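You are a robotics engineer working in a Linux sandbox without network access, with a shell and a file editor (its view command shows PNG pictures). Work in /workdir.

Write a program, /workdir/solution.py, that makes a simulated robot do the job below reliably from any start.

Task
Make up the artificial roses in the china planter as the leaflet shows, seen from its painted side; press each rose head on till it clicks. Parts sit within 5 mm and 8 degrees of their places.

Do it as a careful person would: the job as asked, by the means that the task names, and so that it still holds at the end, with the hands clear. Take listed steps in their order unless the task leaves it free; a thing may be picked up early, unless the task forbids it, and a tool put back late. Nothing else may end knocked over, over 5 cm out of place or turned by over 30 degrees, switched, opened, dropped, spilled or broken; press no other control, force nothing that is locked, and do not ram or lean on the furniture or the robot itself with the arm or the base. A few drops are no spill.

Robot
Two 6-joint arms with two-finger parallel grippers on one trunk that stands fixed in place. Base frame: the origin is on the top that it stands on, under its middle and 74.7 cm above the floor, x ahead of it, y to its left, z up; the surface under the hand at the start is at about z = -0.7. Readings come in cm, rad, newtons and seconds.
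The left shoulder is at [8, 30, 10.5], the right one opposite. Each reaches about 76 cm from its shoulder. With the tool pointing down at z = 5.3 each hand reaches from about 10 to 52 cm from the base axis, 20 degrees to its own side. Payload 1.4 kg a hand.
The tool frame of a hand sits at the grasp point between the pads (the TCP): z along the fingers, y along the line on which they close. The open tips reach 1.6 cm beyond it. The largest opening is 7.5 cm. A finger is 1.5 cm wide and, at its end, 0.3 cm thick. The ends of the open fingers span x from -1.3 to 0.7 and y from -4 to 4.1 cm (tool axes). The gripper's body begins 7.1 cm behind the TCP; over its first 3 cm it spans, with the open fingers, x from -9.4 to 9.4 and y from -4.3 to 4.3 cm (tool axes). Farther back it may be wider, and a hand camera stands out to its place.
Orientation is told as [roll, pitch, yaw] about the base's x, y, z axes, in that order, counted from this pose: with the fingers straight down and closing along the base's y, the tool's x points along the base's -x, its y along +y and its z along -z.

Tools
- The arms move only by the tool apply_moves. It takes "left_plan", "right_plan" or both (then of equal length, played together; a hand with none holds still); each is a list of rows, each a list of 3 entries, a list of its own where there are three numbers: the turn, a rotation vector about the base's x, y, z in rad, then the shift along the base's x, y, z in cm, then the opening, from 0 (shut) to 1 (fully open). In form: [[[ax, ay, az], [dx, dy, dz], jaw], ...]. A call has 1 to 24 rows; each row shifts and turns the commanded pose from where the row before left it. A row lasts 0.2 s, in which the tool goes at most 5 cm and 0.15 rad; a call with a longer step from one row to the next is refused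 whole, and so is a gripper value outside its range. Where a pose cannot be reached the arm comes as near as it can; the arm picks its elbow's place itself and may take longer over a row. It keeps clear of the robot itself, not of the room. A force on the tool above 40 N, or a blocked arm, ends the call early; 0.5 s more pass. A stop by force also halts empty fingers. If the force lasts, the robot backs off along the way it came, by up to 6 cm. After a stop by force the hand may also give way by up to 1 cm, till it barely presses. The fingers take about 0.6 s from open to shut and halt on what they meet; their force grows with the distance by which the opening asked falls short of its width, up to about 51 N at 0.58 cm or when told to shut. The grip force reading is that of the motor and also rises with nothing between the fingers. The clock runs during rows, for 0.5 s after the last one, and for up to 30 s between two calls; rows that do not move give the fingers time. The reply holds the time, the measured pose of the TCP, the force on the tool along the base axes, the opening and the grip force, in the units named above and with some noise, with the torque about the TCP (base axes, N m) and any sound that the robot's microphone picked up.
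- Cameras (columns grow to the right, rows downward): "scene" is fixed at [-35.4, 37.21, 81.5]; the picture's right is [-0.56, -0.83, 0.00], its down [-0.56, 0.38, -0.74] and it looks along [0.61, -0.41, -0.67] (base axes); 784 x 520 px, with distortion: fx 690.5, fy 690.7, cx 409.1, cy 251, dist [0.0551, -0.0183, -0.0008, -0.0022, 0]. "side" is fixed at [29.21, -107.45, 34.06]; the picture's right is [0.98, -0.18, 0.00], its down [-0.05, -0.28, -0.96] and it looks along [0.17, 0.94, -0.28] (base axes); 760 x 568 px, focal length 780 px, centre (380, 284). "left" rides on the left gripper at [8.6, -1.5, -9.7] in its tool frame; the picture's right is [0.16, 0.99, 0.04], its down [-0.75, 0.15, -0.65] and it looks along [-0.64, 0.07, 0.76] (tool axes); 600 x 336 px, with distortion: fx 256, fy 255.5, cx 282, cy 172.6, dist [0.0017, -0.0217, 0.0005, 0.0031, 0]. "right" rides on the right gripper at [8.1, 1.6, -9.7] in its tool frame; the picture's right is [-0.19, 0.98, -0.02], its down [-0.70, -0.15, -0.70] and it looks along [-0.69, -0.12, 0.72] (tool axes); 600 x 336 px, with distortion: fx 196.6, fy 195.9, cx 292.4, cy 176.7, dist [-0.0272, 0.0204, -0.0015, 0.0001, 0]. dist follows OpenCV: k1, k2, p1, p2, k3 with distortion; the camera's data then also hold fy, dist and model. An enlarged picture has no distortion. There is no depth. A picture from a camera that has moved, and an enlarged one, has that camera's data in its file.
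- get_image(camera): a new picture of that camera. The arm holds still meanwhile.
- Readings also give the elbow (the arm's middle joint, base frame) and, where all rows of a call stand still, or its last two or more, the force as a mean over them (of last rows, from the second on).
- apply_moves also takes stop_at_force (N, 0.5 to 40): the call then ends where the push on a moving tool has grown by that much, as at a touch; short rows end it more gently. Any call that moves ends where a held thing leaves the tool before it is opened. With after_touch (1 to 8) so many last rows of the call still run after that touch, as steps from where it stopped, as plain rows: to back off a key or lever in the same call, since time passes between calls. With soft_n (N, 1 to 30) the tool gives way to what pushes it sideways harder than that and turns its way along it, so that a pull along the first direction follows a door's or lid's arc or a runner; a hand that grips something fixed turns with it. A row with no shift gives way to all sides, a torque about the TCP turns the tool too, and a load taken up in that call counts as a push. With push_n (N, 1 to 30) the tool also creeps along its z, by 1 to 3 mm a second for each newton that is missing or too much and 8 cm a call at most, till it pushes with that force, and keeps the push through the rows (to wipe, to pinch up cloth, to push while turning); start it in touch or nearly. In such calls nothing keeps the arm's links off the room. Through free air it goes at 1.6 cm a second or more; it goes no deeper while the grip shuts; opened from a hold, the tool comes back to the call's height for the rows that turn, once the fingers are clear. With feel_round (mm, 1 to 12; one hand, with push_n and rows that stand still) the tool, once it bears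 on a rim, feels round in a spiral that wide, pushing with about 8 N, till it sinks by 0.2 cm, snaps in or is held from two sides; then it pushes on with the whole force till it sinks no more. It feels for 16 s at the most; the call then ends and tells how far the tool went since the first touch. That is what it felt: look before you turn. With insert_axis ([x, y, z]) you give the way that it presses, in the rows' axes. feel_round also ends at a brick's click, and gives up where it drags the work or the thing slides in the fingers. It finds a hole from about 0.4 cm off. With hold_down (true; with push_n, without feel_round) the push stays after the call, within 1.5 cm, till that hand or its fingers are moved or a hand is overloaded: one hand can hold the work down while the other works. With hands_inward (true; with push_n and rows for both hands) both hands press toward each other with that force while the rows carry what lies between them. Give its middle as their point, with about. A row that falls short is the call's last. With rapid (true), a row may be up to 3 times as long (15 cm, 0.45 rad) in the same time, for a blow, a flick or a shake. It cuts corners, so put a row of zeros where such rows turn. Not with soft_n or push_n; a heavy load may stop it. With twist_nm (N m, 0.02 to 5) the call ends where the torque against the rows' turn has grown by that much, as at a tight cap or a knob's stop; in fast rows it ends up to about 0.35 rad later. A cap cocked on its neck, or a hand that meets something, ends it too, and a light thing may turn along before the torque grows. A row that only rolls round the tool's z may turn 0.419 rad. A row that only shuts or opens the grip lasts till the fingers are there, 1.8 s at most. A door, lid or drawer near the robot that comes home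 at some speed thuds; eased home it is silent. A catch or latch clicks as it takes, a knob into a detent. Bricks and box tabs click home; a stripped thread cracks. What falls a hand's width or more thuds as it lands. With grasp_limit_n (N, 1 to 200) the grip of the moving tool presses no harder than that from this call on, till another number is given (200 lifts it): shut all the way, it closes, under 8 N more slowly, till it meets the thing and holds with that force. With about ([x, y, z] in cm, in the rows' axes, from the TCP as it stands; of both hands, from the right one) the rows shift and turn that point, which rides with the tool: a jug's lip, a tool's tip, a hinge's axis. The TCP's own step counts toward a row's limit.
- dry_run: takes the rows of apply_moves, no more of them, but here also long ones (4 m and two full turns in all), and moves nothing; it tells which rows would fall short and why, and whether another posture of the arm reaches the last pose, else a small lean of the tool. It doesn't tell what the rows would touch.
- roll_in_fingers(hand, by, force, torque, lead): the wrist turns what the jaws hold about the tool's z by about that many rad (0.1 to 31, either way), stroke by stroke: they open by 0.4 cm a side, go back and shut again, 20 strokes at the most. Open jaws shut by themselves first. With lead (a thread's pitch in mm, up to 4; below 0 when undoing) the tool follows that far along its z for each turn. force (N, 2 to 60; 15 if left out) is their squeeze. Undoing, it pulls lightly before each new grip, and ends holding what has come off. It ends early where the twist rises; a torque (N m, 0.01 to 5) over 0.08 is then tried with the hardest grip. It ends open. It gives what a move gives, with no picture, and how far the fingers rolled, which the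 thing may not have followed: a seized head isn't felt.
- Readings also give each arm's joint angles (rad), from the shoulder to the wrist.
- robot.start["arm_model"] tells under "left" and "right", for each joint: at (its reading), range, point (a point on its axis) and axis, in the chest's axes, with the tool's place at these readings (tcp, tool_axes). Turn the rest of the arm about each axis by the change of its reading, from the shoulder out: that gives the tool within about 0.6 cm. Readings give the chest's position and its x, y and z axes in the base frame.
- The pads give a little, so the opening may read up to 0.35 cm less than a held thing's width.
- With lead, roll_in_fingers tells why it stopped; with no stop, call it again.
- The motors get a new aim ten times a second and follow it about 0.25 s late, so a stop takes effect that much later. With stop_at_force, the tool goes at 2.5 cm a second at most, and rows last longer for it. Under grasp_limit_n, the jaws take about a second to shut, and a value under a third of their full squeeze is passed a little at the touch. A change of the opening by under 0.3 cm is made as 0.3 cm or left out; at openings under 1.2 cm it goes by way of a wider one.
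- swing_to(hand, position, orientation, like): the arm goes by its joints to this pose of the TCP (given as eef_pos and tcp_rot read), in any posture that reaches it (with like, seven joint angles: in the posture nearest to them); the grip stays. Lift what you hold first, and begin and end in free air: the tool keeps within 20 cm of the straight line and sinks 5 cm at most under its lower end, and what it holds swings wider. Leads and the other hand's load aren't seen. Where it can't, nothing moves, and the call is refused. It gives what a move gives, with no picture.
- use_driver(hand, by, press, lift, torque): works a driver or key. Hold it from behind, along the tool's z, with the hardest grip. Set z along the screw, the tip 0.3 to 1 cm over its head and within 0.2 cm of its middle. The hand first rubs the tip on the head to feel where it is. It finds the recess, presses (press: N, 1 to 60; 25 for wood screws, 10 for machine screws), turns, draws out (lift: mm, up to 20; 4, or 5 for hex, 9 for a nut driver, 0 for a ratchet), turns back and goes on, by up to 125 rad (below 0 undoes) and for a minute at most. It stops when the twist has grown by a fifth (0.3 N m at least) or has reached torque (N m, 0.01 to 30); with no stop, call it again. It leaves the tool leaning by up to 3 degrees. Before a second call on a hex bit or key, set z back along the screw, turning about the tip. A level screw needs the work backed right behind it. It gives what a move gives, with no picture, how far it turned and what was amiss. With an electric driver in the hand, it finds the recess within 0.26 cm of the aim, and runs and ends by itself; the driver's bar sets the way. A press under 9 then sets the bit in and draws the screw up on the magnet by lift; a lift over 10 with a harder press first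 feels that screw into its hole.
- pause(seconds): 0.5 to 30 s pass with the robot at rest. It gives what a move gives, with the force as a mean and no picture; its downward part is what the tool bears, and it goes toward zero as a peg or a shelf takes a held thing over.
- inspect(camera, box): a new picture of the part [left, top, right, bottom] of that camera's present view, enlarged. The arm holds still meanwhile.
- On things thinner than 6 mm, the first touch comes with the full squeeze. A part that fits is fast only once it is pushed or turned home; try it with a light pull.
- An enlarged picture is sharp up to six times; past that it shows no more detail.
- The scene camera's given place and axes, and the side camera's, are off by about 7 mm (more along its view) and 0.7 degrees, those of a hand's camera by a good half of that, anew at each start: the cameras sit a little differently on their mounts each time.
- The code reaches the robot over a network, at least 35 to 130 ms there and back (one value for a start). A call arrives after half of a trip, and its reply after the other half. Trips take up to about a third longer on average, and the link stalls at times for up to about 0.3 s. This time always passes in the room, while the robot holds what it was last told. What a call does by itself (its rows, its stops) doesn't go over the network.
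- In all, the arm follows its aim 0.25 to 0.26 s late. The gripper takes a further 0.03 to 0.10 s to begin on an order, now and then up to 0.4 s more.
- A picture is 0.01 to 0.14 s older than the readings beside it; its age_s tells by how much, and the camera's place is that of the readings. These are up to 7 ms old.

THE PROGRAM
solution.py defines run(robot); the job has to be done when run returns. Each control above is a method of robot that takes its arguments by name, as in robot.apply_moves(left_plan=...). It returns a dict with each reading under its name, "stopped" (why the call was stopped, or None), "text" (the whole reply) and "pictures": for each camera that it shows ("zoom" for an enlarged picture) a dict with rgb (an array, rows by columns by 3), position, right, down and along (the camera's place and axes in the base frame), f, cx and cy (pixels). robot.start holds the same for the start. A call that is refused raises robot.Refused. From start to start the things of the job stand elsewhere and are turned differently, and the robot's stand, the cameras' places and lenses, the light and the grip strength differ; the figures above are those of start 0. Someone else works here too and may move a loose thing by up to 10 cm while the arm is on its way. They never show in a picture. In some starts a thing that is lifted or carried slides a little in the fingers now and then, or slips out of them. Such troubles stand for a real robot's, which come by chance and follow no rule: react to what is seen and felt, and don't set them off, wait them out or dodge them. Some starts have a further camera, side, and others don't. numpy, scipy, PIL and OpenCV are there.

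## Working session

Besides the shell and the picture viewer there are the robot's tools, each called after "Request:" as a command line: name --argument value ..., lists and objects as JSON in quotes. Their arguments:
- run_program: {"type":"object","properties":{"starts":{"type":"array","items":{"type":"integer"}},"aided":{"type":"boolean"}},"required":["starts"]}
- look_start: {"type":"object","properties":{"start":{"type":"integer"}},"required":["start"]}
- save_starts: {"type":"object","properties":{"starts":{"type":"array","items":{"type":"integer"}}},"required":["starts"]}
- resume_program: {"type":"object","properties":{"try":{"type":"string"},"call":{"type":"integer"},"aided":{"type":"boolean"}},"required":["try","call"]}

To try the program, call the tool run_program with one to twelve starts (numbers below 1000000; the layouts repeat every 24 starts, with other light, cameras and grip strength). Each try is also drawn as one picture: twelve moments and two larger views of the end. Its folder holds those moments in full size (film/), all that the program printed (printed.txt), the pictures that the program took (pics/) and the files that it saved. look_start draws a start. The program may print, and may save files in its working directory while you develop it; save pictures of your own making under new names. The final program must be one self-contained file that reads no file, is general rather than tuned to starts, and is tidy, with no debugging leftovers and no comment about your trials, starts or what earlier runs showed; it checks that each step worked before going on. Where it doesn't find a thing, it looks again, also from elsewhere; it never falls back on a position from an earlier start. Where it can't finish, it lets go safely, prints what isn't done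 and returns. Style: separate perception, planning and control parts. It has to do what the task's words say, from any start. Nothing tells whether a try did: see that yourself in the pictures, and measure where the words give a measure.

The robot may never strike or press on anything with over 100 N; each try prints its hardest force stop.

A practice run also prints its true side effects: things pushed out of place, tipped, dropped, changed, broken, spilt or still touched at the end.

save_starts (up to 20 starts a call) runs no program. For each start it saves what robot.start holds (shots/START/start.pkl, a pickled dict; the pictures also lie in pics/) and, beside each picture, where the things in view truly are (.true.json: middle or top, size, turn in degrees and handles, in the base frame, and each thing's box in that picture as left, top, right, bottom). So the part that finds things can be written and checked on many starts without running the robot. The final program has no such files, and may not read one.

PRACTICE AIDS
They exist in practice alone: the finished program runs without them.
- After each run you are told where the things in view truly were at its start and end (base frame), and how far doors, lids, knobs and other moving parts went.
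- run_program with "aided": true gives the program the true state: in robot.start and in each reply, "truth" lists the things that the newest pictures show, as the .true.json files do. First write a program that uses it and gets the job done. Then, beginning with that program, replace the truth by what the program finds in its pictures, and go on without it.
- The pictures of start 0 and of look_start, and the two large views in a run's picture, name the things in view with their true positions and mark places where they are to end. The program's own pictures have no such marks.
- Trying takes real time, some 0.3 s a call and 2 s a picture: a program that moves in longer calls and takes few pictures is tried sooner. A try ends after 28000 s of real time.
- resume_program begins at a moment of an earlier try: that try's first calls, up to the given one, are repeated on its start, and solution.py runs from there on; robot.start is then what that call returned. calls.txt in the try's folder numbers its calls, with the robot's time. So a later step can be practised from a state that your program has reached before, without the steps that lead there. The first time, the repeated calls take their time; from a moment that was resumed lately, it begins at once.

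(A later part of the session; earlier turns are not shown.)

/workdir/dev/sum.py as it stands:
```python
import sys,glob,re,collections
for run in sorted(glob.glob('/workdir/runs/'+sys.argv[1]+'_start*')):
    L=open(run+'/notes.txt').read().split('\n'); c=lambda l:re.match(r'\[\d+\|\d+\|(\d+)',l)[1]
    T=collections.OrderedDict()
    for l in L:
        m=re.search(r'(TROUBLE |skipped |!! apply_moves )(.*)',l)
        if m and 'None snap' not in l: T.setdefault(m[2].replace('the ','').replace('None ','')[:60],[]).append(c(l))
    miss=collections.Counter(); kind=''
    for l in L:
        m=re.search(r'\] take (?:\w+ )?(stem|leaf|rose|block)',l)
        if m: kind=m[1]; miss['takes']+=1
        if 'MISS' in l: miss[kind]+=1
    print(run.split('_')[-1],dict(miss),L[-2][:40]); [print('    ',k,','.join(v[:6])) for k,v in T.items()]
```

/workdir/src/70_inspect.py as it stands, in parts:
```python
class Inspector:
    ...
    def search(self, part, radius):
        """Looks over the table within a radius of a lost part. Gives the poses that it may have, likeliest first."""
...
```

Request:
run_program --starts '[198,199,200,201,202,203,205,206,207,211,213,220]' --aided true

```text
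start 198: the program ran to its end; ended at 2261 s after 1313 calls; force stops 0; side effects: none; picture: runs/055_start198/film.png
truly, at the start (base frame, cm): china planter middle [39.4, 4.2, 2.1], turned -109.0 degrees; stem block middle [23.0, 4.7, 2.3], turned -130.0 degrees; short flower stem middle [47.2, 38.2, 5.9], turned -94.0 degrees; medium flower stem middle [46.2, 25.0, 7.7], turned -94.0 degrees; leaf pair middle [20.6, 29.6, 0.0], turned 81.0 degrees; long flower stem middle [47.2, 42.7, 9.4], turned -94.0 degrees; leaf pair middle [17.4, 39.9, 0.0], turned -99.0 degrees; medium flower stem middle [46.8, 33.8, 7.7], turned -94.0 degrees; leaf pair middle [32.9, 55.1, 0.0], turned 65.0 degrees; short flower stem middle [46.5, 29.4, 5.9], turned -94.0 degrees; blue rose head middle [48.0, -14.7, 0.9], turned 160.0 degrees; yellow rose head middle [47.8, -5.3, 0.9], turned -48.0 degrees; white rose head middle [21.9, -16.2, 0.9], turned -134.0 degrees; red rose head middle [30.7, -30.2, 1.9], turned 96.0 degrees; pink rose head middle [30.7, -36.9, 1.9], turned 130.0 degrees; rose planter leaflet middle [66.8, 3.3, 11.8], turned -89.0 degrees
truly, at the end (base frame, cm): china planter middle [32.8, 6.4, 2.5], turned -109.0 degrees; stem block middle [31.2, 6.9, 2.5], turned -108.0 degrees; short flower stem middle [25.0, -2.2, 2.2], turned -102.0 degrees; medium flower stem middle [28.7, 13.1, 2.2], turned -105.0 degrees; leaf pair middle [22.1, 4.5, 1.8], turned 89.0 degrees; long flower stem middle [17.1, -5.8, 1.9], turned 104.0 degrees; leaf pair middle [20.7, 0.6, 3.9], turned 3.0 degrees; medium flower stem middle [25.1, 3.4, 2.1], turned -91.0 degrees; leaf pair middle [25.0, 14.3, 1.8], turned 62.0 degrees; short flower stem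 middle [31.9, 17.8, 2.3], turned -107.0 degrees; blue rose head middle [25.3, 20.0, 1.8], turned 68.0 degrees; yellow rose head middle [20.3, 15.7, 1.6], turned -104.0 degrees; white rose head middle [22.1, 3.1, 4.7], turned 136.0 degrees; red rose head middle [16.8, 6.3, 1.5], turned 72.0 degrees; pink rose head middle [18.2, -0.3, 1.7], turned -105.0 degrees
The roses are not made up: the white rose is not where it was
Not done: the white rose is not in its place

start 199: the program ran to its end; ended at 1307 s after 858 calls; force stops 0; side effects: none; picture: runs/055_start199/film.png
truly, at the start (base frame, cm): china planter middle [39.2, 7.6, 2.7], turned -71.0 degrees; stem block middle [20.3, 23.4, 2.9], turned 87.0 degrees; short flower stem middle [40.6, 36.4, 6.2], turned -90.0 degrees; medium flower stem middle [40.6, 23.8, 7.8], turned -91.0 degrees; leaf pair middle [55.6, 42.2, 0.8], turned 152.0 degrees; long flower stem middle [40.3, 40.4, 9.5], turned -90.0 degrees; leaf pair middle [29.9, 49.7, 0.8], turned -36.0 degrees; medium flower stem middle [40.6, 32.3, 7.8], turned -90.0 degrees; leaf pair middle [53.3, 30.3, 0.8], turned -104.0 degrees; short flower stem middle [40.6, 28.2, 6.2], turned -90.0 degrees; blue rose head middle [17.4, -21.1, 1.6], turned 87.0 degrees; yellow rose head middle [43.8, -21.5, 1.6], turned -128.0 degrees; white rose head middle [33.1, -46.3, 1.6], turned -34.0 degrees; red rose head middle [47.9, -37.0, 1.6], turned 173.0 degrees; pink rose head middle [17.3, -28.3, 1.6], turned -20.0 degrees; rose planter leaflet middle [60.7, 2.7, 12.8], turned -82.0 degrees
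truly, at the end (base frame, cm): china planter middle [39.2, 7.6, 2.7], turned -71.0 degrees; stem block middle [39.2, 7.6, 3.9], turned 109.0 degrees; short flower stem middle [42.3, -1.6, 6.6], turned -161.0 degrees; medium flower stem middle [37.7, 12.2, 8.2], turned -146.0 degrees; leaf pair middle [40.7, 3.0, 11.1], turned 111.0 degrees; long flower stem middle [39.2, 7.6, 9.9], turned -132.0 degrees; leaf pair middle [37.7, 12.1, 11.1], turned -70.0 degrees; medium flower stem middle [40.7, 3.1, 8.2], turned -146.0 degrees; leaf pair middle [39.2, 7.6, 14.3], turned -72.0 degrees; short flower stem middle [36.2, 16.8, 6.6], turned -146.0 degrees; blue rose head middle [36.2, 16.8, 13.0], turned 92.0 degrees; yellow rose head middle [37.7, 12.2, 16.3], turned -79.0 degrees; white rose head middle [39.2, 7.6, 19.6], turned 42.0 degrees; red rose head middle [40.7, 3.1, 16.3], turned -137.0 degrees; pink rose head middle [42.3, -1.6, 13.0], turned 64.0 degrees

start 200: the program ran to its end; ended at 1574 s after 1012 calls; force stops 0; side effects: none; picture: runs/055_start200/film.png
truly, at the start (base frame, cm): china planter middle [29.3, 5.0, 1.8], turned -118.0 degrees; stem block middle [23.8, 22.6, 2.0], turned 59.0 degrees; short flower stem middle [53.3, 29.7, 5.1], turned -121.0 degrees; medium flower stem middle [49.3, 23.1, 6.7], turned -121.0 degrees; leaf pair middle [36.6, 25.2, 0.0], turned 177.0 degrees; long flower stem middle [57.1, 36.5, 8.3], turned -121.0 degrees; leaf pair middle [69.6, 32.9, 0.0], turned 169.0 degrees; medium flower stem middle [55.4, 33.0, 6.7], turned -121.0 degrees; leaf pair middle [27.1, 48.2, 0.0], turned 177.0 degrees; short flower stem middle [51.3, 26.4, 5.1], turned -121.0 degrees; yellow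 rose head middle [18.7, -21.2, 1.7], turned 91.0 degrees; red rose head middle [44.6, 5.9, 0.7], turned -32.0 degrees; white rose head middle [35.2, -7.5, 0.7], turned 11.0 degrees; pink rose head middle [41.9, -24.5, 0.7], turned 113.0 degrees; blue rose head middle [-0.5, -10.9, 0.7], turned 116.0 degrees; rose planter leaflet middle [59.8, -2.0, 13.1], turned -123.0 degrees
truly, at the end (base frame, cm): china planter middle [29.3, 5.0, 1.8], turned -118.0 degrees; stem block middle [29.3, 5.1, 2.9], turned 61.0 degrees; short flower stem middle [24.9, -3.1, 5.5], turned -148.0 degrees; medium flower stem middle [31.4, 9.2, 7.1], turned -164.0 degrees; leaf pair middle [27.1, 0.9, 9.8], turned -119.0 degrees; long flower stem middle [29.2, 5.1, 8.6], turned -163.0 degrees; leaf pair middle [29.2, 5.1, 12.9], turned 60.0 degrees; medium flower stem middle [27.1, 1.0, 7.1], turned -149.0 degrees; leaf pair middle [31.4, 9.2, 9.8], turned 63.0 degrees; short flower stem middle [33.7, 13.1, 5.5], turned -148.0 degrees; yellow rose head middle [33.7, 13.1, 11.7], turned 107.0 degrees; red rose head middle [31.4, 9.2, 14.8], turned -61.0 degrees; white rose head middle [29.2, 5.0, 18.0], turned -44.0 degrees; pink rose head middle [27.1, 1.0, 14.8], turned 128.0 degrees; blue rose head middle [24.9, -3.1, 11.7], turned 104.0 degrees

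start 201: the program ran to its end; ended at 1800 s after 1149 calls; force stops 0; side effects: none; picture: runs/055_start201/film.png
truly, at the start (base frame, cm): china planter middle [48.2, 18.9, 2.3], turned -89.0 degrees; stem block middle [31.2, 24.0, 2.5], turned 79.0 degrees; short flower stem middle [50.7, 55.2, 6.0], turned -96.0 degrees; medium flower stem middle [49.7, 46.7, 7.7], turned -96.0 degrees; leaf pair middle [41.6, 64.2, 0.3], turned -73.0 degrees; long flower stem middle [50.8, 59.4, 9.4], turned -96.0 degrees; leaf pair middle [14.4, 41.2, 0.3], turned -133.0 degrees; medium flower stem middle [50.2, 50.9, 7.7], turned -96.0 degrees; leaf pair middle [35.3, 46.4, 1.3], turned -92.0 degrees; short flower stem middle [49.2, 42.5, 6.0], turned -96.0 degrees; blue rose head middle [49.6, -8.0, 1.2], turned 128.0 degrees; pink rose head middle [39.5, -3.3, 2.2], turned -100.0 degrees; red rose head middle [35.7, -29.4, 1.2], turned -8.0 degrees; yellow rose head middle [41.1, -16.3, 2.2], turned 134.0 degrees; white rose head middle [25.2, -3.0, 1.2], turned -59.0 degrees
truly, at the end (base frame, cm): china planter middle [48.2, 18.9, 2.3], turned -89.0 degrees; stem block middle [48.3, 18.9, 3.5], turned -89.0 degrees; short flower stem middle [48.0, 29.0, 6.4], turned -148.0 degrees; medium flower stem middle [48.1, 24.0, 8.1], turned -146.0 degrees; leaf pair middle [48.3, 13.8, 11.0], turned -89.0 degrees; long flower stem middle [48.3, 18.9, 9.8], turned -148.0 degrees; leaf pair middle [48.2, 18.9, 14.5], turned 92.0 degrees; medium flower stem middle [48.4, 13.8, 8.1], turned -119.0 degrees; leaf pair middle [48.1, 23.9, 11.0], turned -89.0 degrees; short flower stem middle [48.5, 8.7, 6.4], turned 136.0 degrees; blue rose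 head middle [48.0, 29.0, 13.1], turned 142.0 degrees; pink rose head middle [48.1, 24.0, 16.5], turned -98.0 degrees; red rose head middle [48.2, 18.8, 20.0], turned 31.0 degrees; yellow rose head middle [48.4, 13.8, 16.5], turned -174.0 degrees; white rose head middle [48.5, 8.7, 13.1], turned -65.0 degrees

start 202: the program ran to its end; ended at 1304 s after 838 calls; force stops 0; side effects: none; picture: runs/055_start202/film.png
truly, at the start (base frame, cm): china planter middle [43.8, -1.7, 2.9], turned 84.0 degrees; stem block middle [16.8, -11.4, 3.1], turned 90.0 degrees; short flower stem middle [43.2, 30.4, 6.7], turned -95.0 degrees; medium flower stem middle [42.5, 21.7, 8.4], turned -95.0 degrees; leaf pair middle [49.2, 20.4, 0.9], turned -27.0 degrees; long flower stem middle [43.3, 34.8, 10.2], turned -95.0 degrees; leaf pair middle [31.3, 35.2, 1.9], turned 78.0 degrees; medium flower stem middle [42.9, 26.0, 8.4], turned -95.0 degrees; leaf pair middle [30.3, 3.8, 0.9], turned -90.0 degrees; short flower stem middle [42.2, 17.3, 6.7], turned -95.0 degrees; blue rose head middle [39.5, -47.6, 1.7], turned -32.0 degrees; pink rose head middle [31.9, -33.1, 2.8], turned -162.0 degrees; red rose head middle [27.5, -39.5, 2.8], turned 31.0 degrees; yellow rose head middle [29.9, -3.7, 1.7], turned -20.0 degrees; white rose head middle [46.0, -35.1, 1.7], turned -61.0 degrees; rose planter leaflet middle [62.9, -4.6, 12.9], turned -92.0 degrees
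truly, at the end (base frame, cm): china planter middle [41.1, -8.1, 2.9], turned 84.0 degrees; stem block middle [41.2, -8.0, 4.2], turned 84.0 degrees; short flower stem middle [42.2, 2.4, 7.1], turned -126.0 degrees; medium flower stem middle [40.7, -13.1, 8.9], turned -128.0 degrees; leaf pair middle [41.1, -8.0, 15.5], turned 82.0 degrees; long flower stem middle [41.1, -8.0, 10.6], turned -157.0 degrees; leaf pair middle [41.7, -2.9, 11.9], turned 84.0 degrees; medium flower stem middle [41.8, -2.9, 8.9], turned 174.0 degrees; leaf pair middle [40.7, -13.1, 11.9], turned -98.0 degrees; short flower stem middle [40.2, -18.4, 7.1], turned -96.0 degrees; blue rose head middle [40.2, -18.4, 14.0], turned 20.0 degrees; pink rose head middle [40.7, -13.1, 17.6], turned -140.0 degrees; red rose head middle [41.1, -8.0, 21.1], turned 113.0 degrees; yellow rose head middle [41.8, -2.9, 17.6], turned -70.0 degrees; white rose head middle [42.2, 2.4, 14.0], turned -40.0 degrees

start 203: the program ran to its end; ended at 1629 s after 1000 calls; force stops 0; side effects: none; picture: runs/055_start203/film.png
truly, at the start (base frame, cm): china planter middle [34.5, -10.6, 2.4], turned -94.0 degrees; stem block middle [18.5, -9.7, 2.6], turned -87.0 degrees; short flower stem middle [44.3, 25.0, 6.1], turned -96.0 degrees; medium flower stem middle [43.4, 16.3, 7.9], turned -96.0 degrees; leaf pair middle [26.8, 37.9, 0.4], turned 104.0 degrees; long flower stem middle [44.5, 29.3, 9.6], turned -96.0 degrees; leaf pair middle [28.8, 10.9, 0.4], turned 27.0 degrees; medium flower stem middle [42.9, 12.0, 7.9], turned -96.0 degrees; leaf pair middle [46.5, 2.7, 0.4], turned 167.0 degrees; short flower stem middle [43.9, 20.6, 6.1], turned -96.0 degrees; yellow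 rose head middle [15.9, -35.0, 1.2], turned 125.0 degrees; white rose head middle [45.7, -36.4, 1.2], turned -86.0 degrees; blue rose head middle [32.1, -38.9, 2.2], turned 144.0 degrees; red rose head middle [34.7, -30.3, 2.2], turned 80.0 degrees; pink rose head middle [25.7, -59.9, 1.2], turned 117.0 degrees; rose planter leaflet middle [62.5, -9.9, 12.7], turned -98.0 degrees
truly, at the end (base frame, cm): china planter middle [34.5, -10.6, 2.4], turned -94.0 degrees; stem block middle [34.5, -10.6, 3.6], turned -94.0 degrees; short flower stem middle [33.7, -21.0, 6.5], turned -110.0 degrees; medium flower stem middle [35.0, -5.4, 8.3], turned -139.0 degrees; leaf pair middle [34.6, -10.6, 14.9], turned -96.0 degrees; long flower stem middle [34.6, -10.6, 10.1], turned -139.0 degrees; leaf pair middle [35.0, -5.4, 11.3], turned 86.0 degrees; medium flower stem middle [34.2, -15.8, 8.3], turned -52.0 degrees; leaf pair middle [34.3, -15.8, 11.3], turned 85.0 degrees; short flower stem middle [35.3, -0.4, 6.5], turned -125.0 degrees; yellow rose head middle [35.3, -0.4, 13.4], turned 143.0 degrees; white rose head middle [35.0, -5.4, 17.0], turned -62.0 degrees; blue rose head middle [34.6, -10.6, 20.5], turned -115.0 degrees; red rose head middle [34.2, -15.8, 17.0], turned 130.0 degrees; pink rose head middle [33.7, -21.0, 13.4], turned -19.0 degrees

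start 205: the program ran to its end; ended at 1600 s after 1007 calls; force stops 0; side effects: none; picture: runs/055_start205/film.png
truly, at the start (base frame, cm): china planter middle [34.7, 10.6, 2.7], turned -42.0 degrees; stem block middle [12.4, 5.9, 2.9], turned 108.0 degrees; short flower stem middle [34.1, 31.6, 6.6], turned -76.0 degrees; medium flower stem middle [30.9, 44.6, 8.4], turned -76.0 degrees; leaf pair middle [31.7, 57.7, 0.7], turned -18.0 degrees; long flower stem middle [29.5, 48.5, 10.2], turned -75.0 degrees; leaf pair middle [37.6, 35.0, 0.6], turned -168.0 degrees; medium flower stem middle [33.0, 35.9, 8.4], turned -76.0 degrees; leaf pair middle [18.3, 40.7, 1.7], turned 28.0 degrees; short flower stem middle [32.0, 40.3, 6.6], turned -76.0 degrees; blue rose head middle [55.5, -8.0, 1.5], turned 158.0 degrees; yellow rose head middle [42.3, -40.0, 1.5], turned 80.0 degrees; white rose head middle [36.3, -14.0, 2.5], turned -89.0 degrees; red rose head middle [23.3, -21.8, 1.5], turned -98.0 degrees; pink rose head middle [52.4, -32.0, 1.5], turned 68.0 degrees
truly, at the end (base frame, cm): china planter middle [34.7, 10.6, 2.7], turned -42.0 degrees; stem block middle [34.8, 10.6, 4.0], turned 138.0 degrees; short flower stem middle [42.8, 3.3, 7.0], turned -102.0 degrees; medium flower stem middle [38.8, 7.0, 8.8], turned -133.0 degrees; leaf pair middle [34.8, 10.5, 15.6], turned -40.0 degrees; long flower stem middle [34.8, 10.5, 10.7], turned 153.0 degrees; leaf pair middle [30.9, 14.2, 12.0], turned 138.0 degrees; medium flower stem middle [30.9, 14.2, 8.8], turned -132.0 degrees; leaf pair middle [38.7, 7.0, 12.0], turned 136.0 degrees; short flower stem middle [26.8, 17.8, 7.0], turned -132.0 degrees; blue rose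 head middle [26.8, 17.8, 14.2], turned 161.0 degrees; yellow rose head middle [30.9, 14.2, 17.8], turned -157.0 degrees; white rose head middle [34.8, 10.5, 21.5], turned -69.0 degrees; red rose head middle [38.8, 7.0, 17.8], turned -39.0 degrees; pink rose head middle [42.8, 3.3, 14.2], turned 115.0 degrees

start 206: the program ran to its end; ended at 1357 s after 853 calls; force stops 0; side effects: none; picture: runs/055_start206/film.png
truly, at the start (base frame, cm): china planter middle [28.5, 19.4, 2.1], turned -96.0 degrees; stem block middle [13.4, -12.6, 2.3], turned 109.0 degrees; short flower stem middle [27.8, 50.0, 5.5], turned -81.0 degrees; medium flower stem middle [29.7, 38.4, 7.1], turned -81.0 degrees; leaf pair middle [38.2, 55.0, 0.3], turned -143.0 degrees; long flower stem middle [26.9, 53.8, 8.7], turned -81.0 degrees; leaf pair middle [17.2, 21.5, 0.3], turned -153.0 degrees; medium flower stem middle [28.4, 46.1, 7.1], turned -81.0 degrees; leaf pair middle [20.4, 44.6, 0.3], turned 101.0 degrees; short flower stem middle [29.1, 42.3, 5.5], turned -81.0 degrees; yellow rose head middle [51.8, -4.0, 1.1], turned 75.0 degrees; blue rose head middle [38.2, -2.1, 1.1], turned 34.0 degrees; red rose head middle [43.2, -30.6, 1.1], turned 29.0 degrees; white rose head middle [49.8, -16.3, 1.1], turned 174.0 degrees; pink rose head middle [7.9, 8.8, 1.1], turned 71.0 degrees
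truly, at the end (base frame, cm): china planter middle [28.5, 19.4, 2.1], turned -96.0 degrees; stem block middle [28.6, 19.4, 3.3], turned 84.0 degrees; short flower stem middle [27.6, 10.1, 5.9], turned 159.0 degrees; medium flower stem middle [28.0, 14.7, 7.4], turned -112.0 degrees; leaf pair middle [28.0, 14.7, 10.2], turned -96.0 degrees; long flower stem middle [28.7, 19.4, 9.0], turned 101.0 degrees; leaf pair middle [28.6, 19.4, 13.3], turned -94.0 degrees; medium flower stem middle [29.0, 24.0, 7.4], turned -142.0 degrees; leaf pair middle [29.0, 23.9, 10.2], turned 83.0 degrees; short flower stem middle [29.6, 28.6, 5.9], turned -111.0 degrees; yellow rose head middle [29.6, 28.6, 12.1], turned 68.0 degrees; blue rose head middle [29.0, 24.0, 15.2], turned 0.0 degrees; red rose head middle [28.7, 19.4, 18.4], turned -111.0 degrees; white rose head middle [28.0, 14.7, 15.2], turned -144.0 degrees; pink rose head middle [27.6, 10.1, 12.1], turned 9.0 degrees

start 207: the program ran to its end; ended at 1964 s after 1204 calls; force stops 0; side effects: none; picture: runs/055_start207/film.png
truly, at the start (base frame, cm): china planter middle [41.0, -4.7, 3.0], turned -94.0 degrees; stem block middle [22.8, -10.6, 3.2], turned -115.0 degrees; short flower stem middle [38.8, 26.3, 6.8], turned -81.0 degrees; medium flower stem middle [41.0, 13.4, 8.6], turned -81.0 degrees; leaf pair middle [32.3, 37.6, 1.0], turned -91.0 degrees; long flower stem middle [38.7, 30.5, 10.4], turned -81.0 degrees; leaf pair middle [49.6, 4.6, 1.0], turned 0.0 degrees; medium flower stem middle [39.7, 22.2, 8.6], turned -81.0 degrees; leaf pair middle [15.4, 16.2, 1.0], turned 178.0 degrees; short flower stem middle [40.2, 17.5, 6.8], turned -81.0 degrees; blue rose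 head middle [52.5, -14.5, 1.8], turned 69.0 degrees; pink rose head middle [56.3, -37.6, 1.8], turned 166.0 degrees; white rose head middle [26.6, -32.7, 1.8], turned -54.0 degrees; yellow rose head middle [46.7, -38.9, 2.9], turned -93.0 degrees; red rose head middle [39.2, -47.3, 2.9], turned 113.0 degrees; rose planter leaflet middle [66.6, -2.8, 13.8], turned -82.0 degrees
truly, at the end (base frame, cm): china planter middle [41.0, -4.7, 3.0], turned -94.0 degrees; stem block middle [40.9, -4.6, 4.3], turned -94.0 degrees; short flower stem middle [41.6, 6.0, 7.3], turned -108.0 degrees; medium flower stem middle [41.3, 0.7, 9.1], turned 16.0 degrees; leaf pair middle [41.2, 0.7, 12.2], turned -157.0 degrees; long flower stem middle [40.8, -4.5, 10.9], turned -123.0 degrees; leaf pair middle [40.8, -4.5, 15.8], turned -94.0 degrees; medium flower stem middle [40.5, -9.8, 9.1], turned -127.0 degrees; leaf pair middle [40.4, -9.8, 12.2], turned 87.0 degrees; short flower stem middle [40.3, -15.1, 7.3], turned -79.0 degrees; blue rose head middle [41.6, 6.0, 14.3], turned 55.0 degrees; pink rose head middle [41.3, 0.7, 17.9], turned -136.0 degrees; white rose head middle [40.8, -4.5, 21.5], turned -32.0 degrees; yellow rose head middle [40.4, -9.8, 17.9], turned -150.0 degrees; red rose head middle [40.3, -15.1, 14.3], turned 177.0 degrees
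The roses are not made up: a medium stem stays a little askew

start 211: the program ran to its end; ended at 1457 s after 953 calls; force stops 0; side effects: none; picture: runs/055_start211/film.png
truly, at the start (base frame, cm): china planter middle [41.3, 12.8, 2.0], turned -88.0 degrees; stem block middle [9.6, -2.3, 2.2], turned 76.0 degrees; short flower stem middle [47.8, 43.9, 5.4], turned -97.0 degrees; medium flower stem middle [46.8, 35.9, 7.1], turned -97.0 degrees; leaf pair middle [28.1, 50.7, 0.1], turned -31.0 degrees; long flower stem middle [48.0, 47.4, 8.7], turned -53.0 degrees; leaf pair middle [23.9, 36.8, 0.1], turned -14.0 degrees; medium flower stem middle [47.3, 39.9, 7.1], turned -97.0 degrees; leaf pair middle [29.3, 25.1, 0.1], turned 158.0 degrees; short flower stem middle [46.3, 31.9, 5.4], turned -97.0 degrees; blue rose head middle [25.5, -39.0, 0.9], turned -14.0 degrees; pink rose head middle [45.1, -10.6, 0.9], turned -76.0 degrees; white rose head middle [54.7, -12.3, 0.9], turned 167.0 degrees; yellow rose head middle [46.9, -29.4, 0.9], turned -45.0 degrees; red rose head middle [37.8, -19.3, 1.8], turned -62.0 degrees
truly, at the end (base frame, cm): china planter middle [41.3, 12.8, 2.0], turned -88.0 degrees; stem block middle [41.4, 12.8, 3.1], turned 92.0 degrees; short flower stem middle [41.7, 3.2, 5.8], turned 167.0 degrees; medium flower stem middle [41.3, 17.7, 7.4], turned -133.0 degrees; leaf pair middle [41.3, 17.7, 10.3], turned -88.0 degrees; long flower stem middle [41.4, 12.9, 9.1], turned 88.0 degrees; leaf pair middle [41.6, 8.1, 10.3], turned -88.0 degrees; medium flower stem middle [41.6, 8.1, 7.4], turned -53.0 degrees; leaf pair middle [41.4, 12.9, 13.5], turned 91.0 degrees; short flower stem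 middle [41.1, 22.4, 5.8], turned -104.0 degrees; blue rose head middle [41.1, 22.4, 12.2], turned 121.0 degrees; pink rose head middle [41.3, 17.7, 15.5], turned -75.0 degrees; white rose head middle [41.4, 12.9, 18.7], turned 49.0 degrees; yellow rose head middle [41.6, 8.1, 15.5], turned -10.0 degrees; red rose head middle [41.7, 3.2, 12.2], turned -25.0 degrees

start 213: the program ran to its end; ended at 1444 s after 883 calls; force stops 0; side effects: none; picture: runs/055_start213/film.png
truly, at the start (base frame, cm): china planter middle [37.1, -8.6, 2.5], turned -99.0 degrees; stem block middle [20.7, -16.9, 2.7], turned -100.0 degrees; short flower stem middle [47.7, 26.5, 6.2], turned -97.0 degrees; medium flower stem middle [46.2, 13.5, 8.0], turned -97.0 degrees; leaf pair middle [46.0, 39.7, 0.4], turned -106.0 degrees; long flower stem middle [47.9, 30.9, 9.8], turned -97.0 degrees; leaf pair middle [58.2, 21.7, 0.4], turned 69.0 degrees; medium flower stem middle [47.2, 22.0, 8.0], turned -97.0 degrees; leaf pair middle [17.6, 23.6, 0.4], turned -5.0 degrees; short flower stem middle [46.7, 17.8, 6.2], turned -97.0 degrees; blue rose head middle [21.3, -36.5, 1.3], turned 91.0 degrees; pink rose head middle [38.5, -55.2, 1.3], turned -3.0 degrees; red rose head middle [13.1, -48.8, 1.3], turned -105.0 degrees; white rose head middle [44.9, -28.6, 1.2], turned -13.0 degrees; yellow rose head middle [47.6, -17.9, 1.3], turned 51.0 degrees; rose planter leaflet middle [64.2, -13.8, 12.3], turned -92.0 degrees
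truly, at the end (base frame, cm): china planter middle [37.1, -8.6, 2.5], turned -99.0 degrees; stem block middle [37.1, -8.5, 3.7], turned -99.0 degrees; short flower stem middle [38.7, 1.8, 6.7], turned -129.0 degrees; medium flower stem middle [37.9, -3.3, 8.4], turned 173.0 degrees; leaf pair middle [37.9, -3.3, 11.5], turned -99.0 degrees; long flower stem middle [37.1, -8.5, 10.2], turned -145.0 degrees; leaf pair middle [37.2, -8.5, 15.0], turned -99.0 degrees; medium flower stem middle [36.3, -13.7, 8.4], turned -10.0 degrees; leaf pair middle [36.3, -13.7, 11.5], turned -101.0 degrees; short flower stem middle [35.5, -18.7, 6.7], turned -114.0 degrees; blue rose head middle [38.7, 1.8, 13.6], turned -156.0 degrees; pink rose head middle [37.9, -3.3, 17.1], turned 108.0 degrees; red rose head middle [37.1, -8.5, 20.7], turned 51.0 degrees; white rose head middle [36.3, -13.7, 17.1], turned 79.0 degrees; yellow rose head middle [35.5, -18.7, 13.6], turned 50.0 degrees

start 220: the program ran to its end; ended at 1553 s after 948 calls; force stops 0; side effects: none; picture: runs/055_start220/film.png
truly, at the start (base frame, cm): china planter middle [30.8, 10.6, 2.0], turned -79.0 degrees; stem block middle [21.6, 4.6, 2.2], turned 95.0 degrees; short flower stem middle [31.7, 30.6, 5.5], turned -78.0 degrees; medium flower stem middle [29.1, 42.5, 7.1], turned -78.0 degrees; leaf pair middle [-1.1, 8.7, 0.1], turned -66.0 degrees; long flower stem middle [28.0, 46.4, 8.7], turned -78.0 degrees; leaf pair middle [15.3, 53.8, 0.1], turned 152.0 degrees; medium flower stem middle [30.8, 34.6, 7.1], turned -78.0 degrees; leaf pair middle [21.0, 41.6, 0.1], turned 122.0 degrees; short flower stem middle [30.0, 38.5, 5.5], turned -78.0 degrees; yellow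 rose head middle [43.1, -2.5, 0.9], turned -171.0 degrees; blue rose head middle [20.9, -34.2, 0.9], turned 159.0 degrees; red rose head middle [40.1, 18.4, 0.9], turned 102.0 degrees; white rose head middle [18.2, -23.1, 0.9], turned -131.0 degrees; pink rose head middle [37.4, -16.2, 1.9], turned -169.0 degrees
truly, at the end (base frame, cm): china planter middle [30.8, 10.6, 2.0], turned -79.0 degrees; stem block middle [30.8, 10.6, 3.2], turned 100.0 degrees; short flower stem middle [29.1, 20.0, 5.9], turned -106.0 degrees; medium flower stem middle [31.6, 5.9, 7.5], turned 176.0 degrees; leaf pair middle [30.9, 10.5, 13.6], turned 100.0 degrees; long flower stem middle [30.8, 10.5, 9.1], turned -124.0 degrees; leaf pair middle [29.9, 15.3, 10.3], turned 103.0 degrees; medium flower stem middle [29.9, 15.3, 7.5], turned -154.0 degrees; leaf pair middle [31.6, 5.9, 10.3], turned -78.0 degrees; short flower stem middle [32.5, 1.1, 5.9], turned -155.0 degrees; yellow rose head middle [29.1, 20.0, 12.2], turned 126.0 degrees; blue rose head middle [29.9, 15.3, 15.5], turned -42.0 degrees; red rose head middle [30.8, 10.5, 18.8], turned -64.0 degrees; white rose head middle [31.6, 5.9, 15.5], turned -87.0 degrees; pink rose head middle [32.5, 1.1, 12.2], turned -176.0 degrees
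```

```bash
cd /workdir && python3 dev/sum.py 055
```

```text
start198 {'takes': 26, 'leaf': 1} [2530|217|1313] END 344 MB
     white rose did not click 822,888
     white rose is not where it was 995,1273,1311
     stopped in row 12 (right hand): held thing left tool; comman 1013
     white rose slipped out of fingers 1015
     stopped in row 1 (left hand): held thing left tool; commande 1066
     left arm stopped short: stopped in row 1 (left hand): held t 1068
     white rose could not be seen over long stem 1154
start199 {'takes': 15, 'stem': 1} [1468|113|858] END 304 MB
start200 {'takes': 24, 'stem': 1, 'leaf': 1} [1675|144|1012] END 351 MB
     hand did not get to leaf 287,605,655,672,693,711
     fingers missed leaf 564
start201 {'takes': 20, 'leaf': 1, 'rose': 2} [1958|178|1149] END 338 MB
     short stem could not be brought over block 472
     a straight move of left arm is out of reach 485
     short stem cannot be placed as it is held 492,494
     thud 506
     fingers missed white rose 824
     a straight move of right arm is out of reach 867
     white rose is not where it was 894
start202 {'takes': 16, 'stem': 1} [1514|123|838] END 338 MB
     hand did not get to leaf 518
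start203 {'takes': 20, 'stem': 1, 'leaf': 1, 'rose': 1} [1784|193|1000] END 341 MB
     fingers missed yellow rose 700
     yellow rose is not where it was 712
start205 {'takes': 18, 'stem': 1} [1820|192|1007] END 358 MB
start206 {'takes': 17, 'leaf': 1} [1513|114|853] END 321 MB
     red rose is not where it was 719
start207 {'takes': 21, 'stem': 1, 'leaf': 2} [2144|235|1204] END 376 MB
     stopped in row 8 (right hand): held thing left tool; command 876
     yellow rose slipped out of fingers 878
     no hand can get at pink rose 1087,1115,1129,1159,1173,1187
start211 {'takes': 19, 'leaf': 1, 'rose': 4} [1618|115|953] END 315 MB
start213 {'takes': 17, 'rose': 1} [1589|114|883] END 318 MB
start220 {'takes': 19, 'leaf': 2, 'rose': 1} [1674|133|948] END 315 MB
```

```bash
cd /workdir && cat > dev/n.sh <<'E'
#!/bin/sh
awk -F'[|\\]]' -v a=$2 -v b=$3 '$3>=a && $3<=b' runs/$1/notes.txt | sed -E 's/^\[[0-9]+\|[0-9]+\|//; s/ +/ /g; s/\[ /[/g' | cut -c1-${4:-170}
E
chmod +x dev/n.sh; dev/n.sh 055_start198 780 1015
```

```text
782] back [0.04 -0.16 0. ]
783] straight [0.01 -0.02 0.05] 1.05 [1. 1. 0.3]
788] place red rose 1.15 0.84 [37.15 -0.95 15.31] [0. -0.07 1. ]
788] check red rose offset 0.1 high -0.0 twist 0.0 True
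788] take white rose -1.01 left tilt 0.6 [-0.14 0.24 2.7 ] [21.4 -16.1 -0.65] None
792] place white rose 1.27 0.97 [21.26 -15.88 -0.56] [-0.07 0. 1. ]
792] confirm [0.16 0. -0.23]
796] grip [-0.06 -0.01 0.07] 3.81 [-0.3 0.7 2.2] 16.7
798] carry -0.61 [-0.6 0.22 1.33 0.99 0.16 0.2 ]
802] joint 1 [0.86 0.61 0.77 0.9 ] [0.18, 0.94] rel [0.05 -0.4 1.85] tilt [-0.04 0.1 ] [-0. 0.] twist 0.0 slip [-0.06 -0.19 0.06] cross 0.95
809] joint 0 [0.67 0.64 0.87 0.89] [0.44, 0.58] rel [-0.02 0.04 0.18] tilt [0.01 -0.01] [-0. -0.] twist 0.0 slip [-0.03 -0.03 -0. ] cross 0.95
810] enter [-0.02 0.04] -0.19
811] enter [-0.1 0.11] 0.48
813] straight [-0.02 0.02 -0.04] 0.61 [0.2 0.3 1.1]
814] press 4.0 0.92 0.08 [-1.1 0. 2. ] 
815] press 7.5 1.26 0.19 [1.3 -1.1 8.3] 
816] press 11.0 1.51 0.15 [1.1 -1.8 11.8] 
817] press 14.5 1.66 0.16 [1.1 -0.6 13.7] 
818] press 18.0 1.72 0.19 [-0.1 -1.3 15.6] 
819] press 21.5 1.86 0.18 [-0.2 0.2 18.8] 
820] press 25.0 2.2 0.2 [0.4 -0.6 22.9] 
821] !! apply_moves None snap
822] TROUBLE the white rose did not click
826] carry -0.62 [-0.63 0.32 1.17 1.15 0.1 0.21]
831] joint 1 [0.63 0.47 0.4 0.18] [0.36, 0.88] rel [0.54 0.01 2.86] tilt [-0.05 0.09] [-0.02 0.01] twist 0.0 slip [-0.15 0.13 -0.09] cross 0.96
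836] joint 2 [0.76 0.72 0.64 0.57 0.39 0.45 0.65 0.57] [0.0, 0.84] rel [0.6 -0.06 3.17] tilt [0.06 -0.11] [-0.02 0. ] twist 0.0 slip [-0.07 0.13 -0.04] cross 0.99
845] joint 0 [0.48 0.54 0.88 0.91] [0.18, 0.82] rel [-0.16 0.24 0.02] tilt [0. -0.03] [-0.02 0. ] twist 0.0 slip [-0.03 0.04 0.1 ] cross 0.42
845] joint 1 [0.44 0.57 0.74 0.91] [0.1, 0.87] rel [-0.18 0.25 0.07] tilt [0.07 -0.09] [-0.01 0. ] twist 0.0 slip [-0.02 0.04 0.13] cross 0.42
854] joint 0 [0.48 0.57 0.88 0.91] [0.2, 0.7] rel [-0.18 0.25 0.02] tilt [0. -0.03] [-0.02 0. ] twist 0.0 slip [0.02 0.04 0.04] cross 0.43
854] joint 1 [0.52 0.7 0.8 0.91] [0.2, 0.91] rel [-0.06 -0.03 0. ] tilt [-0.02 0.06] [-0.02 0. ] twist 0.0 slip [-0.05 -0.07 0.09] cross 0.42
863] joint 0 [0.52 0.61 0.59 0.62] [0.05, 0.73] rel [0.14 -0.26 0.43] tilt [-0.02 -0. ] [-0.03 -0. ] twist 0.0 slip [-0.01 0.01 0.02] cross 0.43
863] joint 1 [0.56 0.64 0.81 0.92] [0.05, 0.82] rel [0.11 -0.19 0.02] tilt [0.01 0.01] [-0.03 -0.01] twist 0.0 slip [0.11 -0.01 -0.2 ] cross 0.43
871] joint 0 [0.56 0.64 0.53 0.71] [0.04, 0.9] rel [0.12 -0.2 0.36] tilt [-0.01 -0. ] [-0.03 -0.01] twist 0.0 slip [-0.01 0. 0.03] cross 0.43
875] enter [0.02 -0.14] -0.45
876] enter [0.15 -0.17] 0.23
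880] straight [-0.13 -0.23 -0.09] 0.53 [1.5 -1.4 -0.3]
881] press 4.0 1.19 0.35 [-1.3 0.4 2.3] 
882] press 7.5 1.34 0.3 [1.2 0.2 9.1] 
883] press 11.0 1.39 0.29 [0.9 -0.9 12.2] 
884] press 14.5 1.58 0.29 [0.4 -0.3 13.6] 
885] press 18.0 1.71 0.28 [-1.7 -0.3 17.3] 
886] press 21.5 2.34 0.29 [0.3 0. 21. ] 
888] TROUBLE the white rose did not click
892] carry -0.58 [-1.11 -0.12 2.5 0.11 0.07 0.12]
910] place white rose 0.78 0.79 [21.25 1.05 1.92] [-0.83 0.55 0.1 ]
914] place planter 1.85 [0.78 0.88] 0.85 [39.13 4.08 -0.46] [-0. -0. 1.]
914] take white rose -31.3 right tilt 1.4 [0.43 -0.25 2.37] [21.25 1.05 1.92] [43.39 -36.22 -0.07]
918] place white rose 1.05 1.0 [20.85 0.34 1.86] [-0.73 0.67 0.11]
918] confirm [0.08 0.54 0.08]
923] grip [-0.01 -0.03 -0.01] 4.96 [0.1 0.2 2. ] 17.7
925] carry -0.49 [-0.17 0.31 2.01 0.29 -0.08 -0.13]
939] place white rose 1.14 0.86 [42.98 -35.8 2.15] [0.97 -0.02 0.22]
939] take white rose -15.94 right tilt 1.8 [0.42 -0.24 2.17] [42.98 -35.8 2.15] [27.33 8.35 3.12]
942] place white rose 1.19 0.9 [42.73 -35.79 2.26] [0.98 -0.02 0.22]
942] confirm [0.18 0. -0.2 ]
948] grip [-0.08 -0.01 -0.01] 4.96 [-0.8 0.2 0.8] 18.1
950] carry -1.49 [1.35 0.78 1.36 1.07 0.51 -1.45]
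966] place white rose 0.82 0.36 [27.9 7.99 3.07] [-0.63 0.3 -0.72]
966] take white rose -18.08 right tilt 1.8 [0.42 -0.24 2.17] [27.9 7.99 3.07] [27.37 8.49 3.12]
969] place white rose 0.74 0.78 [27.72 8.14 3.09] [-0.61 0.34 -0.72]
969] confirm [-0.18 -0.14 -0.13]
975] grip [0.09 -0.02 0.03] 4.83 [-0.6 -0.2 1.5] 16.2
977] carry -1.44 [1.35 0.72 1.48 0.95 0.51 -1.57]
991] place white rose 0.79 0.66 [27.98 8.18 2.2 ] [-0.95 0.26 -0.16]
991] take white rose -16.49 right tilt 1.4 [-0.43 -0.25 2.37] [27.98 8.18 2.2 ] [22.28 3.42 -0.07]
995] place white rose 0.74 0.51 [29.41 7.98 2.28] [-0.95 0.26 -0.16]
995] TROUBLE the white rose is not where it was
1001] place white rose 0.63 0.63 [28.5 7.89 1.9 ] [-0.94 0.28 -0.19]
1001] take white rose -16.56 right tilt 1.4 [-0.43 -0.25 2.37] [28.5 7.89 1.9 ] [18.18 -0.13 -0.07]
1004] place white rose 0.67 0.51 [29.45 8.09 1.99] [-0.94 0.27 -0.19]
1004] confirm [0.82 -0.44 0.23]
1010] grip [0.01 -0.1 0.02] 4.9 [-0.4 -1.6 -0.2] 17.2
1012] carry -0.44 [1.19 0.09 2.23 0.34 0.26 0.49]
1013] !! apply_moves stopped in row 12 (right hand): the held thing left the tool; the commanded pose is now the measured one None
1015] TROUBLE the white rose slipped out of the fingers
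```

View /workdir/runs/055_start198/film.png

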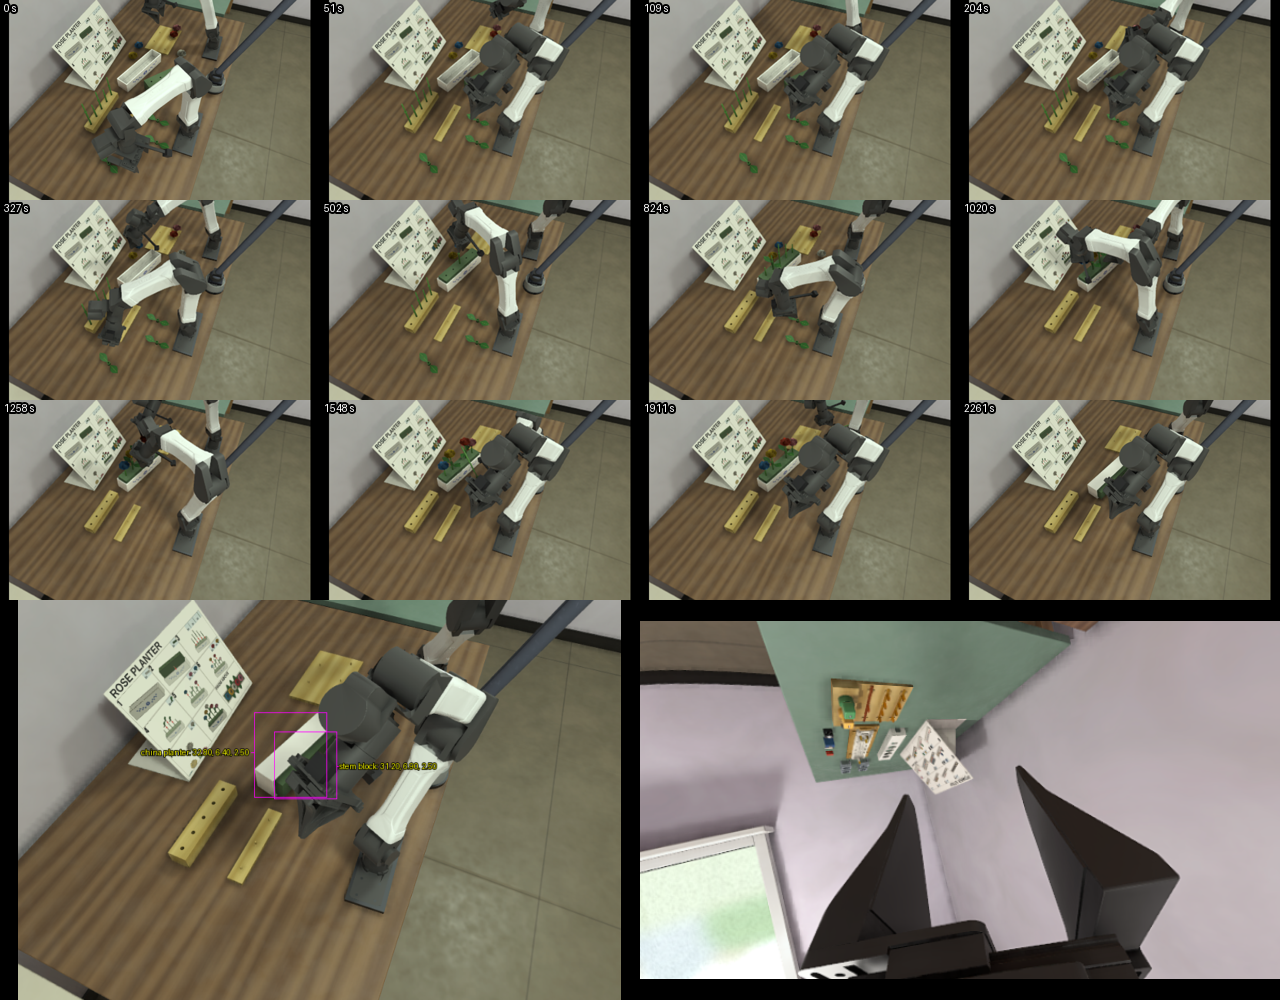

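```bash
cd /workdir && cat > /tmp/h.py <<'E'
import re,glob,numpy as np,collections
for run in sorted(glob.glob('runs/043_*')+glob.glob('runs/05[45]_*')):
    out=[];last=None
    for l in open(run+'/notes.txt'):
        m=re.search(r'press ([0-9.]+) ([-0-9.]+)',l)
        if m: last=m
        elif last and '!!' not in l: out.append(f"{float(last[1]):.0f}:{last[2]}"); last=None
    if out and max(float(o.split(':')[0]) for o in out)>17: print(run[5:],*out)
E
python3 /tmp/h.py; grep SOCKET_DEPTH src/15_kit.py; dev/n.sh 055_start207 740 880 130 | grep -v "enter\|press\|straight\|back "; dev/n.sh 055_start207 1055 1130 130
```

```text
055_start198 11:1.35 11:1.22 8:1.19 11:1.33 25:2.2 22:2.34
CALYX_RADIUS, CALYX_HEIGHT, SOCKET_DEPTH = 0.6, 1.1, 1.0
741] grip [-0.01 0.07 0.04] 3.88 [0.2 0.5 0.7] 16.1
743] carry -0.74 [0.79 0.47 1.27 0.74 0.05 0.05]
748] joint 1 [0.89 0.76 0.79 0.89] [0.75, 0.84] rel [0.24 -0.35 2.98] tilt [-0.01 0.05] [-0. 0.] twist 0.0 slip [-0.03 0. -0.07] c
756] joint 0 [0.63 0.78 0.89 0.84] [0.99, 0.86] rel [0.02 -0.05 0.43] tilt [0.01 -0.01] [-0. 0.] twist 0.0 slip [0.01 0.03 -0. ] c
765] !! apply_moves None snap
777] place blue rose 1.26 0.99 [41. 6.02 12.84] [-0.01 -0.03 1. ]
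777] check blue rose offset 0.16 high -0.03 twist 0.0 True
777] take red rose -0.69 right tilt 0.6 [-0.24 0.14 2.71] [38.34 -47.53 1.43] None
782] place red rose 1.23 0.92 [38.04 -46.97 1.61] [0.02 -0.01 1. ]
782] confirm [0.32 0.39 -0.42]
786] grip [0.04 -0.04 0.06] 3.8 [-1.4 0.7 -0.7] 15.3
788] carry -0.59 [0.33 0.06 1.73 0.82 -0.21 -0.32]
793] joint 1 [0.83 0.79 0.8 0.77] [0.98, 0.95] rel [0.1 -0.01 2.04] tilt [-0.01 -0. ] [-0. 0.] twist 0.0 slip [-0.06 0.02 0.16] cr
799] joint 0 [0.82 0.83 0.83 0.86] [0.93, 0.96] rel [-0.03 -0. 0.54] tilt [0. 0.] [-0. 0.] twist 0.0 slip [-0.03 0.02 0.01] cross 
807] !! apply_moves None snap
819] place red rose 1.29 0.91 [39.71 -15.22 12.82] [0. -0.02 1. ]
819] check red rose offset 0.1 high -0.02 twist 0.0 True
819] take pink rose -1.08 right tilt 0.6 [-0.28 0. 2.71] [55.58 -37.77 0.51] None
824] place pink rose 1.27 0.9 [55.54 -37.56 0.49] [-0.04 -0.05 1. ]
824] confirm [0.05 0.22 0. ]
829] grip [0.09 0.02 0.09] 3.86 [-2.4 1.5 0.9] 15.5
831] carry -0.63 [0.66 0.44 1.14 1. -0.18 -0.26]
836] joint 1 [0.81 0.89 0.84 0.93] [0.95, 0.8] rel [0.57 -0.15 2.43] tilt [-0.02 0.08] [-0.03 -0.01] twist 0.0 slip [-0.04 -0.19 0
843] joint 0 [0.79 0.81 0.87 0.84] [0.93, 0.77] rel [-0.03 -0.05 0.36] tilt [-0.03 -0. ] [-0.03 -0.02] twist 0.0 slip [0.06 0.06 -
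852] !! apply_moves None snap
864] place pink rose 1.15 0.92 [40.69 0.59 16.45] [-0.03 -0.01 1. ]
864] check pink rose offset 0.11 high -0.06 twist 0.0 True
864] take yellow rose -0.92 right tilt 0.6 [-0.27 -0.07 2.71] [46.18 -39.17 1.42] None
868] place yellow rose 1.15 0.77 [45.86 -38.99 1.46] [0.04 0.06 1. ]
868] confirm [0.19 0.25 -0.18]
873] grip [0.03 0.06 -0.09] 3.88 [1.2 -0.3 -0.1] 15.8
875] carry -0.63 [0.43 0.2 1.44 1. -0.3 -0.47]
876] !! apply_moves stopped in row 8 (right hand): the held thing left the tool; the commanded pose is now the measured one thud
878] TROUBLE the yellow rose slipped out of the fingers
1057] enter [0. -0.02] -0.35
1058] enter [-0.13 -0.11] 0.4
1061] straight [0.03 -0.02 -0.02] 0.66 [-1.3 -0.7 -1.3]
1062] press 4.0 0.97 0.18 [0.1 -0.5 3.2] 
1063] !! apply_moves None snap
1063] press 7.5 1.25 0.34 [1.8 -0.2 7.4] snap
1067] back [-0.35 0.15 -0. ]
1070] straight [0.1 -0. 0.01] 1.08 [1.1 -0.3 0.8]
1075] place white rose 1.24 0.97 [40.29 -4.63 20.06] [-0.06 0.03 1. ]
1075] check white rose offset 0.08 high 0.03 twist 0.0 True
1079] place medium stem 1.46 [0.89 0.88] 0.85 [40.88 0.68 1.52] [-0. -0. 1.]
1079] place leaf 1.32 [0.8 0.88] 0.72 [40.8 0.62 11.48] [0.02 0.01 1. ]
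1079] askew medium stem -4.95 twist -1.1 lean [0. -2.] 0.89
1083] place medium stem 1.57 [0.84 0.87] 0.85 [40.12 -9.96 1.48] [-0.03 -0.02 1. ]
1083] place leaf 1.26 [0.78 0.78] 0.74 [39.81 -10.1 11.54] [-0.03 -0.01 1. ]
1083] askew medium stem 4.95 twist -0.09 lean [-28. -17.] 0.96
1087] place long stem 1.65 [0.88 0.9 ] 0.83 [40.41 -4.56 1.41] [-0. -0. 1.]
1087] place leaf 1.21 [0.68 0.72] 0.7 [40.31 -4.63 15.2 ] [-0. 0.01 1. ]
1087] askew long stem 0.0 twist -0.01 lean [0. -5.] 0.91
1087] TROUBLE no hand can get at the pink rose
1089] take yellow rose -0.56 right tilt 0.83 [0.32 -0.18 2.64] [39.66 -10.2 16.46] None
1096] grip [-0.1 0.02 -0.08] 4.98 [-1.4 -0.6 0.6] 16.1
1099] back [0.35 0.13 0.01]
1099] straight [-0.03 -0.04 0.04] 1.03 [-1.3 -0.3 -0.9]
1106] place medium stem 1.52 [0.93 0.85] 0.91 [40.97 0.68 1.52] [-0.01 0. 1. ]
1106] place leaf 1.36 [0.81 0.86] 0.71 [40.85 0.7 11.5 ] [0. 0. 1.]
1106] askew medium stem -4.95 twist -1.11 lean [-4. 1.] 0.95
1111] place medium stem 1.35 [0.89 0.77] 0.95 [40.16 -9.85 1.48] [0.01 0.01 1. ]
1111] place leaf 1.29 [0.82 0.81] 0.71 [40.19 -9.74 11.62] [0.02 0.02 1. ]
1111] askew medium stem 4.95 twist 0.0 lean [12. 11.] 0.88
1115] place long stem 1.64 [0.89 0.88] 0.77 [40.54 -4.53 1.41] [-0.01 0. 1. ]
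1115] place leaf 1.33 [0.69 0.83] 0.7 [40.33 -4.53 15.1 ] [-0.01 0. 1. ]
1115] askew long stem 0.0 twist 0.01 lean [-9. 0.] 0.85
1115] TROUBLE no hand can get at the pink rose
1121] place medium stem 1.56 [0.81 0.91] 0.85 [41.01 0.71 1.52] [-0.01 0. 1. ]
1121] place leaf 1.31 [0.85 0.86] 0.75 [40.88 0.73 11.51] [0.01 0.01 1. ]
1121] askew medium stem -4.95 twist -1.11 lean [-6. 1.] 0.9
1125] place medium stem 1.53 [0.83 0.87] 0.89 [39.92 -10.01 1.48] [0.02 0.01 1. ]
1125] place leaf 1.27 [0.83 0.84] 0.71 [40.03 -9.86 11.58] [0.02 0.02 1. ]
1125] askew medium stem 4.95 twist -0.01 lean [19. 14.] 0.95
1129] place long stem 1.56 [0.93 0.88] 0.81 [40.43 -4.54 1.41] [-0.01 0. 1. ]
1129] place leaf 1.32 [0.79 0.83] 0.64 [40.29 -4.53 15.15] [-0. 0.01 1. ]
1129] askew long stem 0.0 twist 0.01 lean [-5. 2.] 0.91
1129] TROUBLE no hand can get at the pink rose
```

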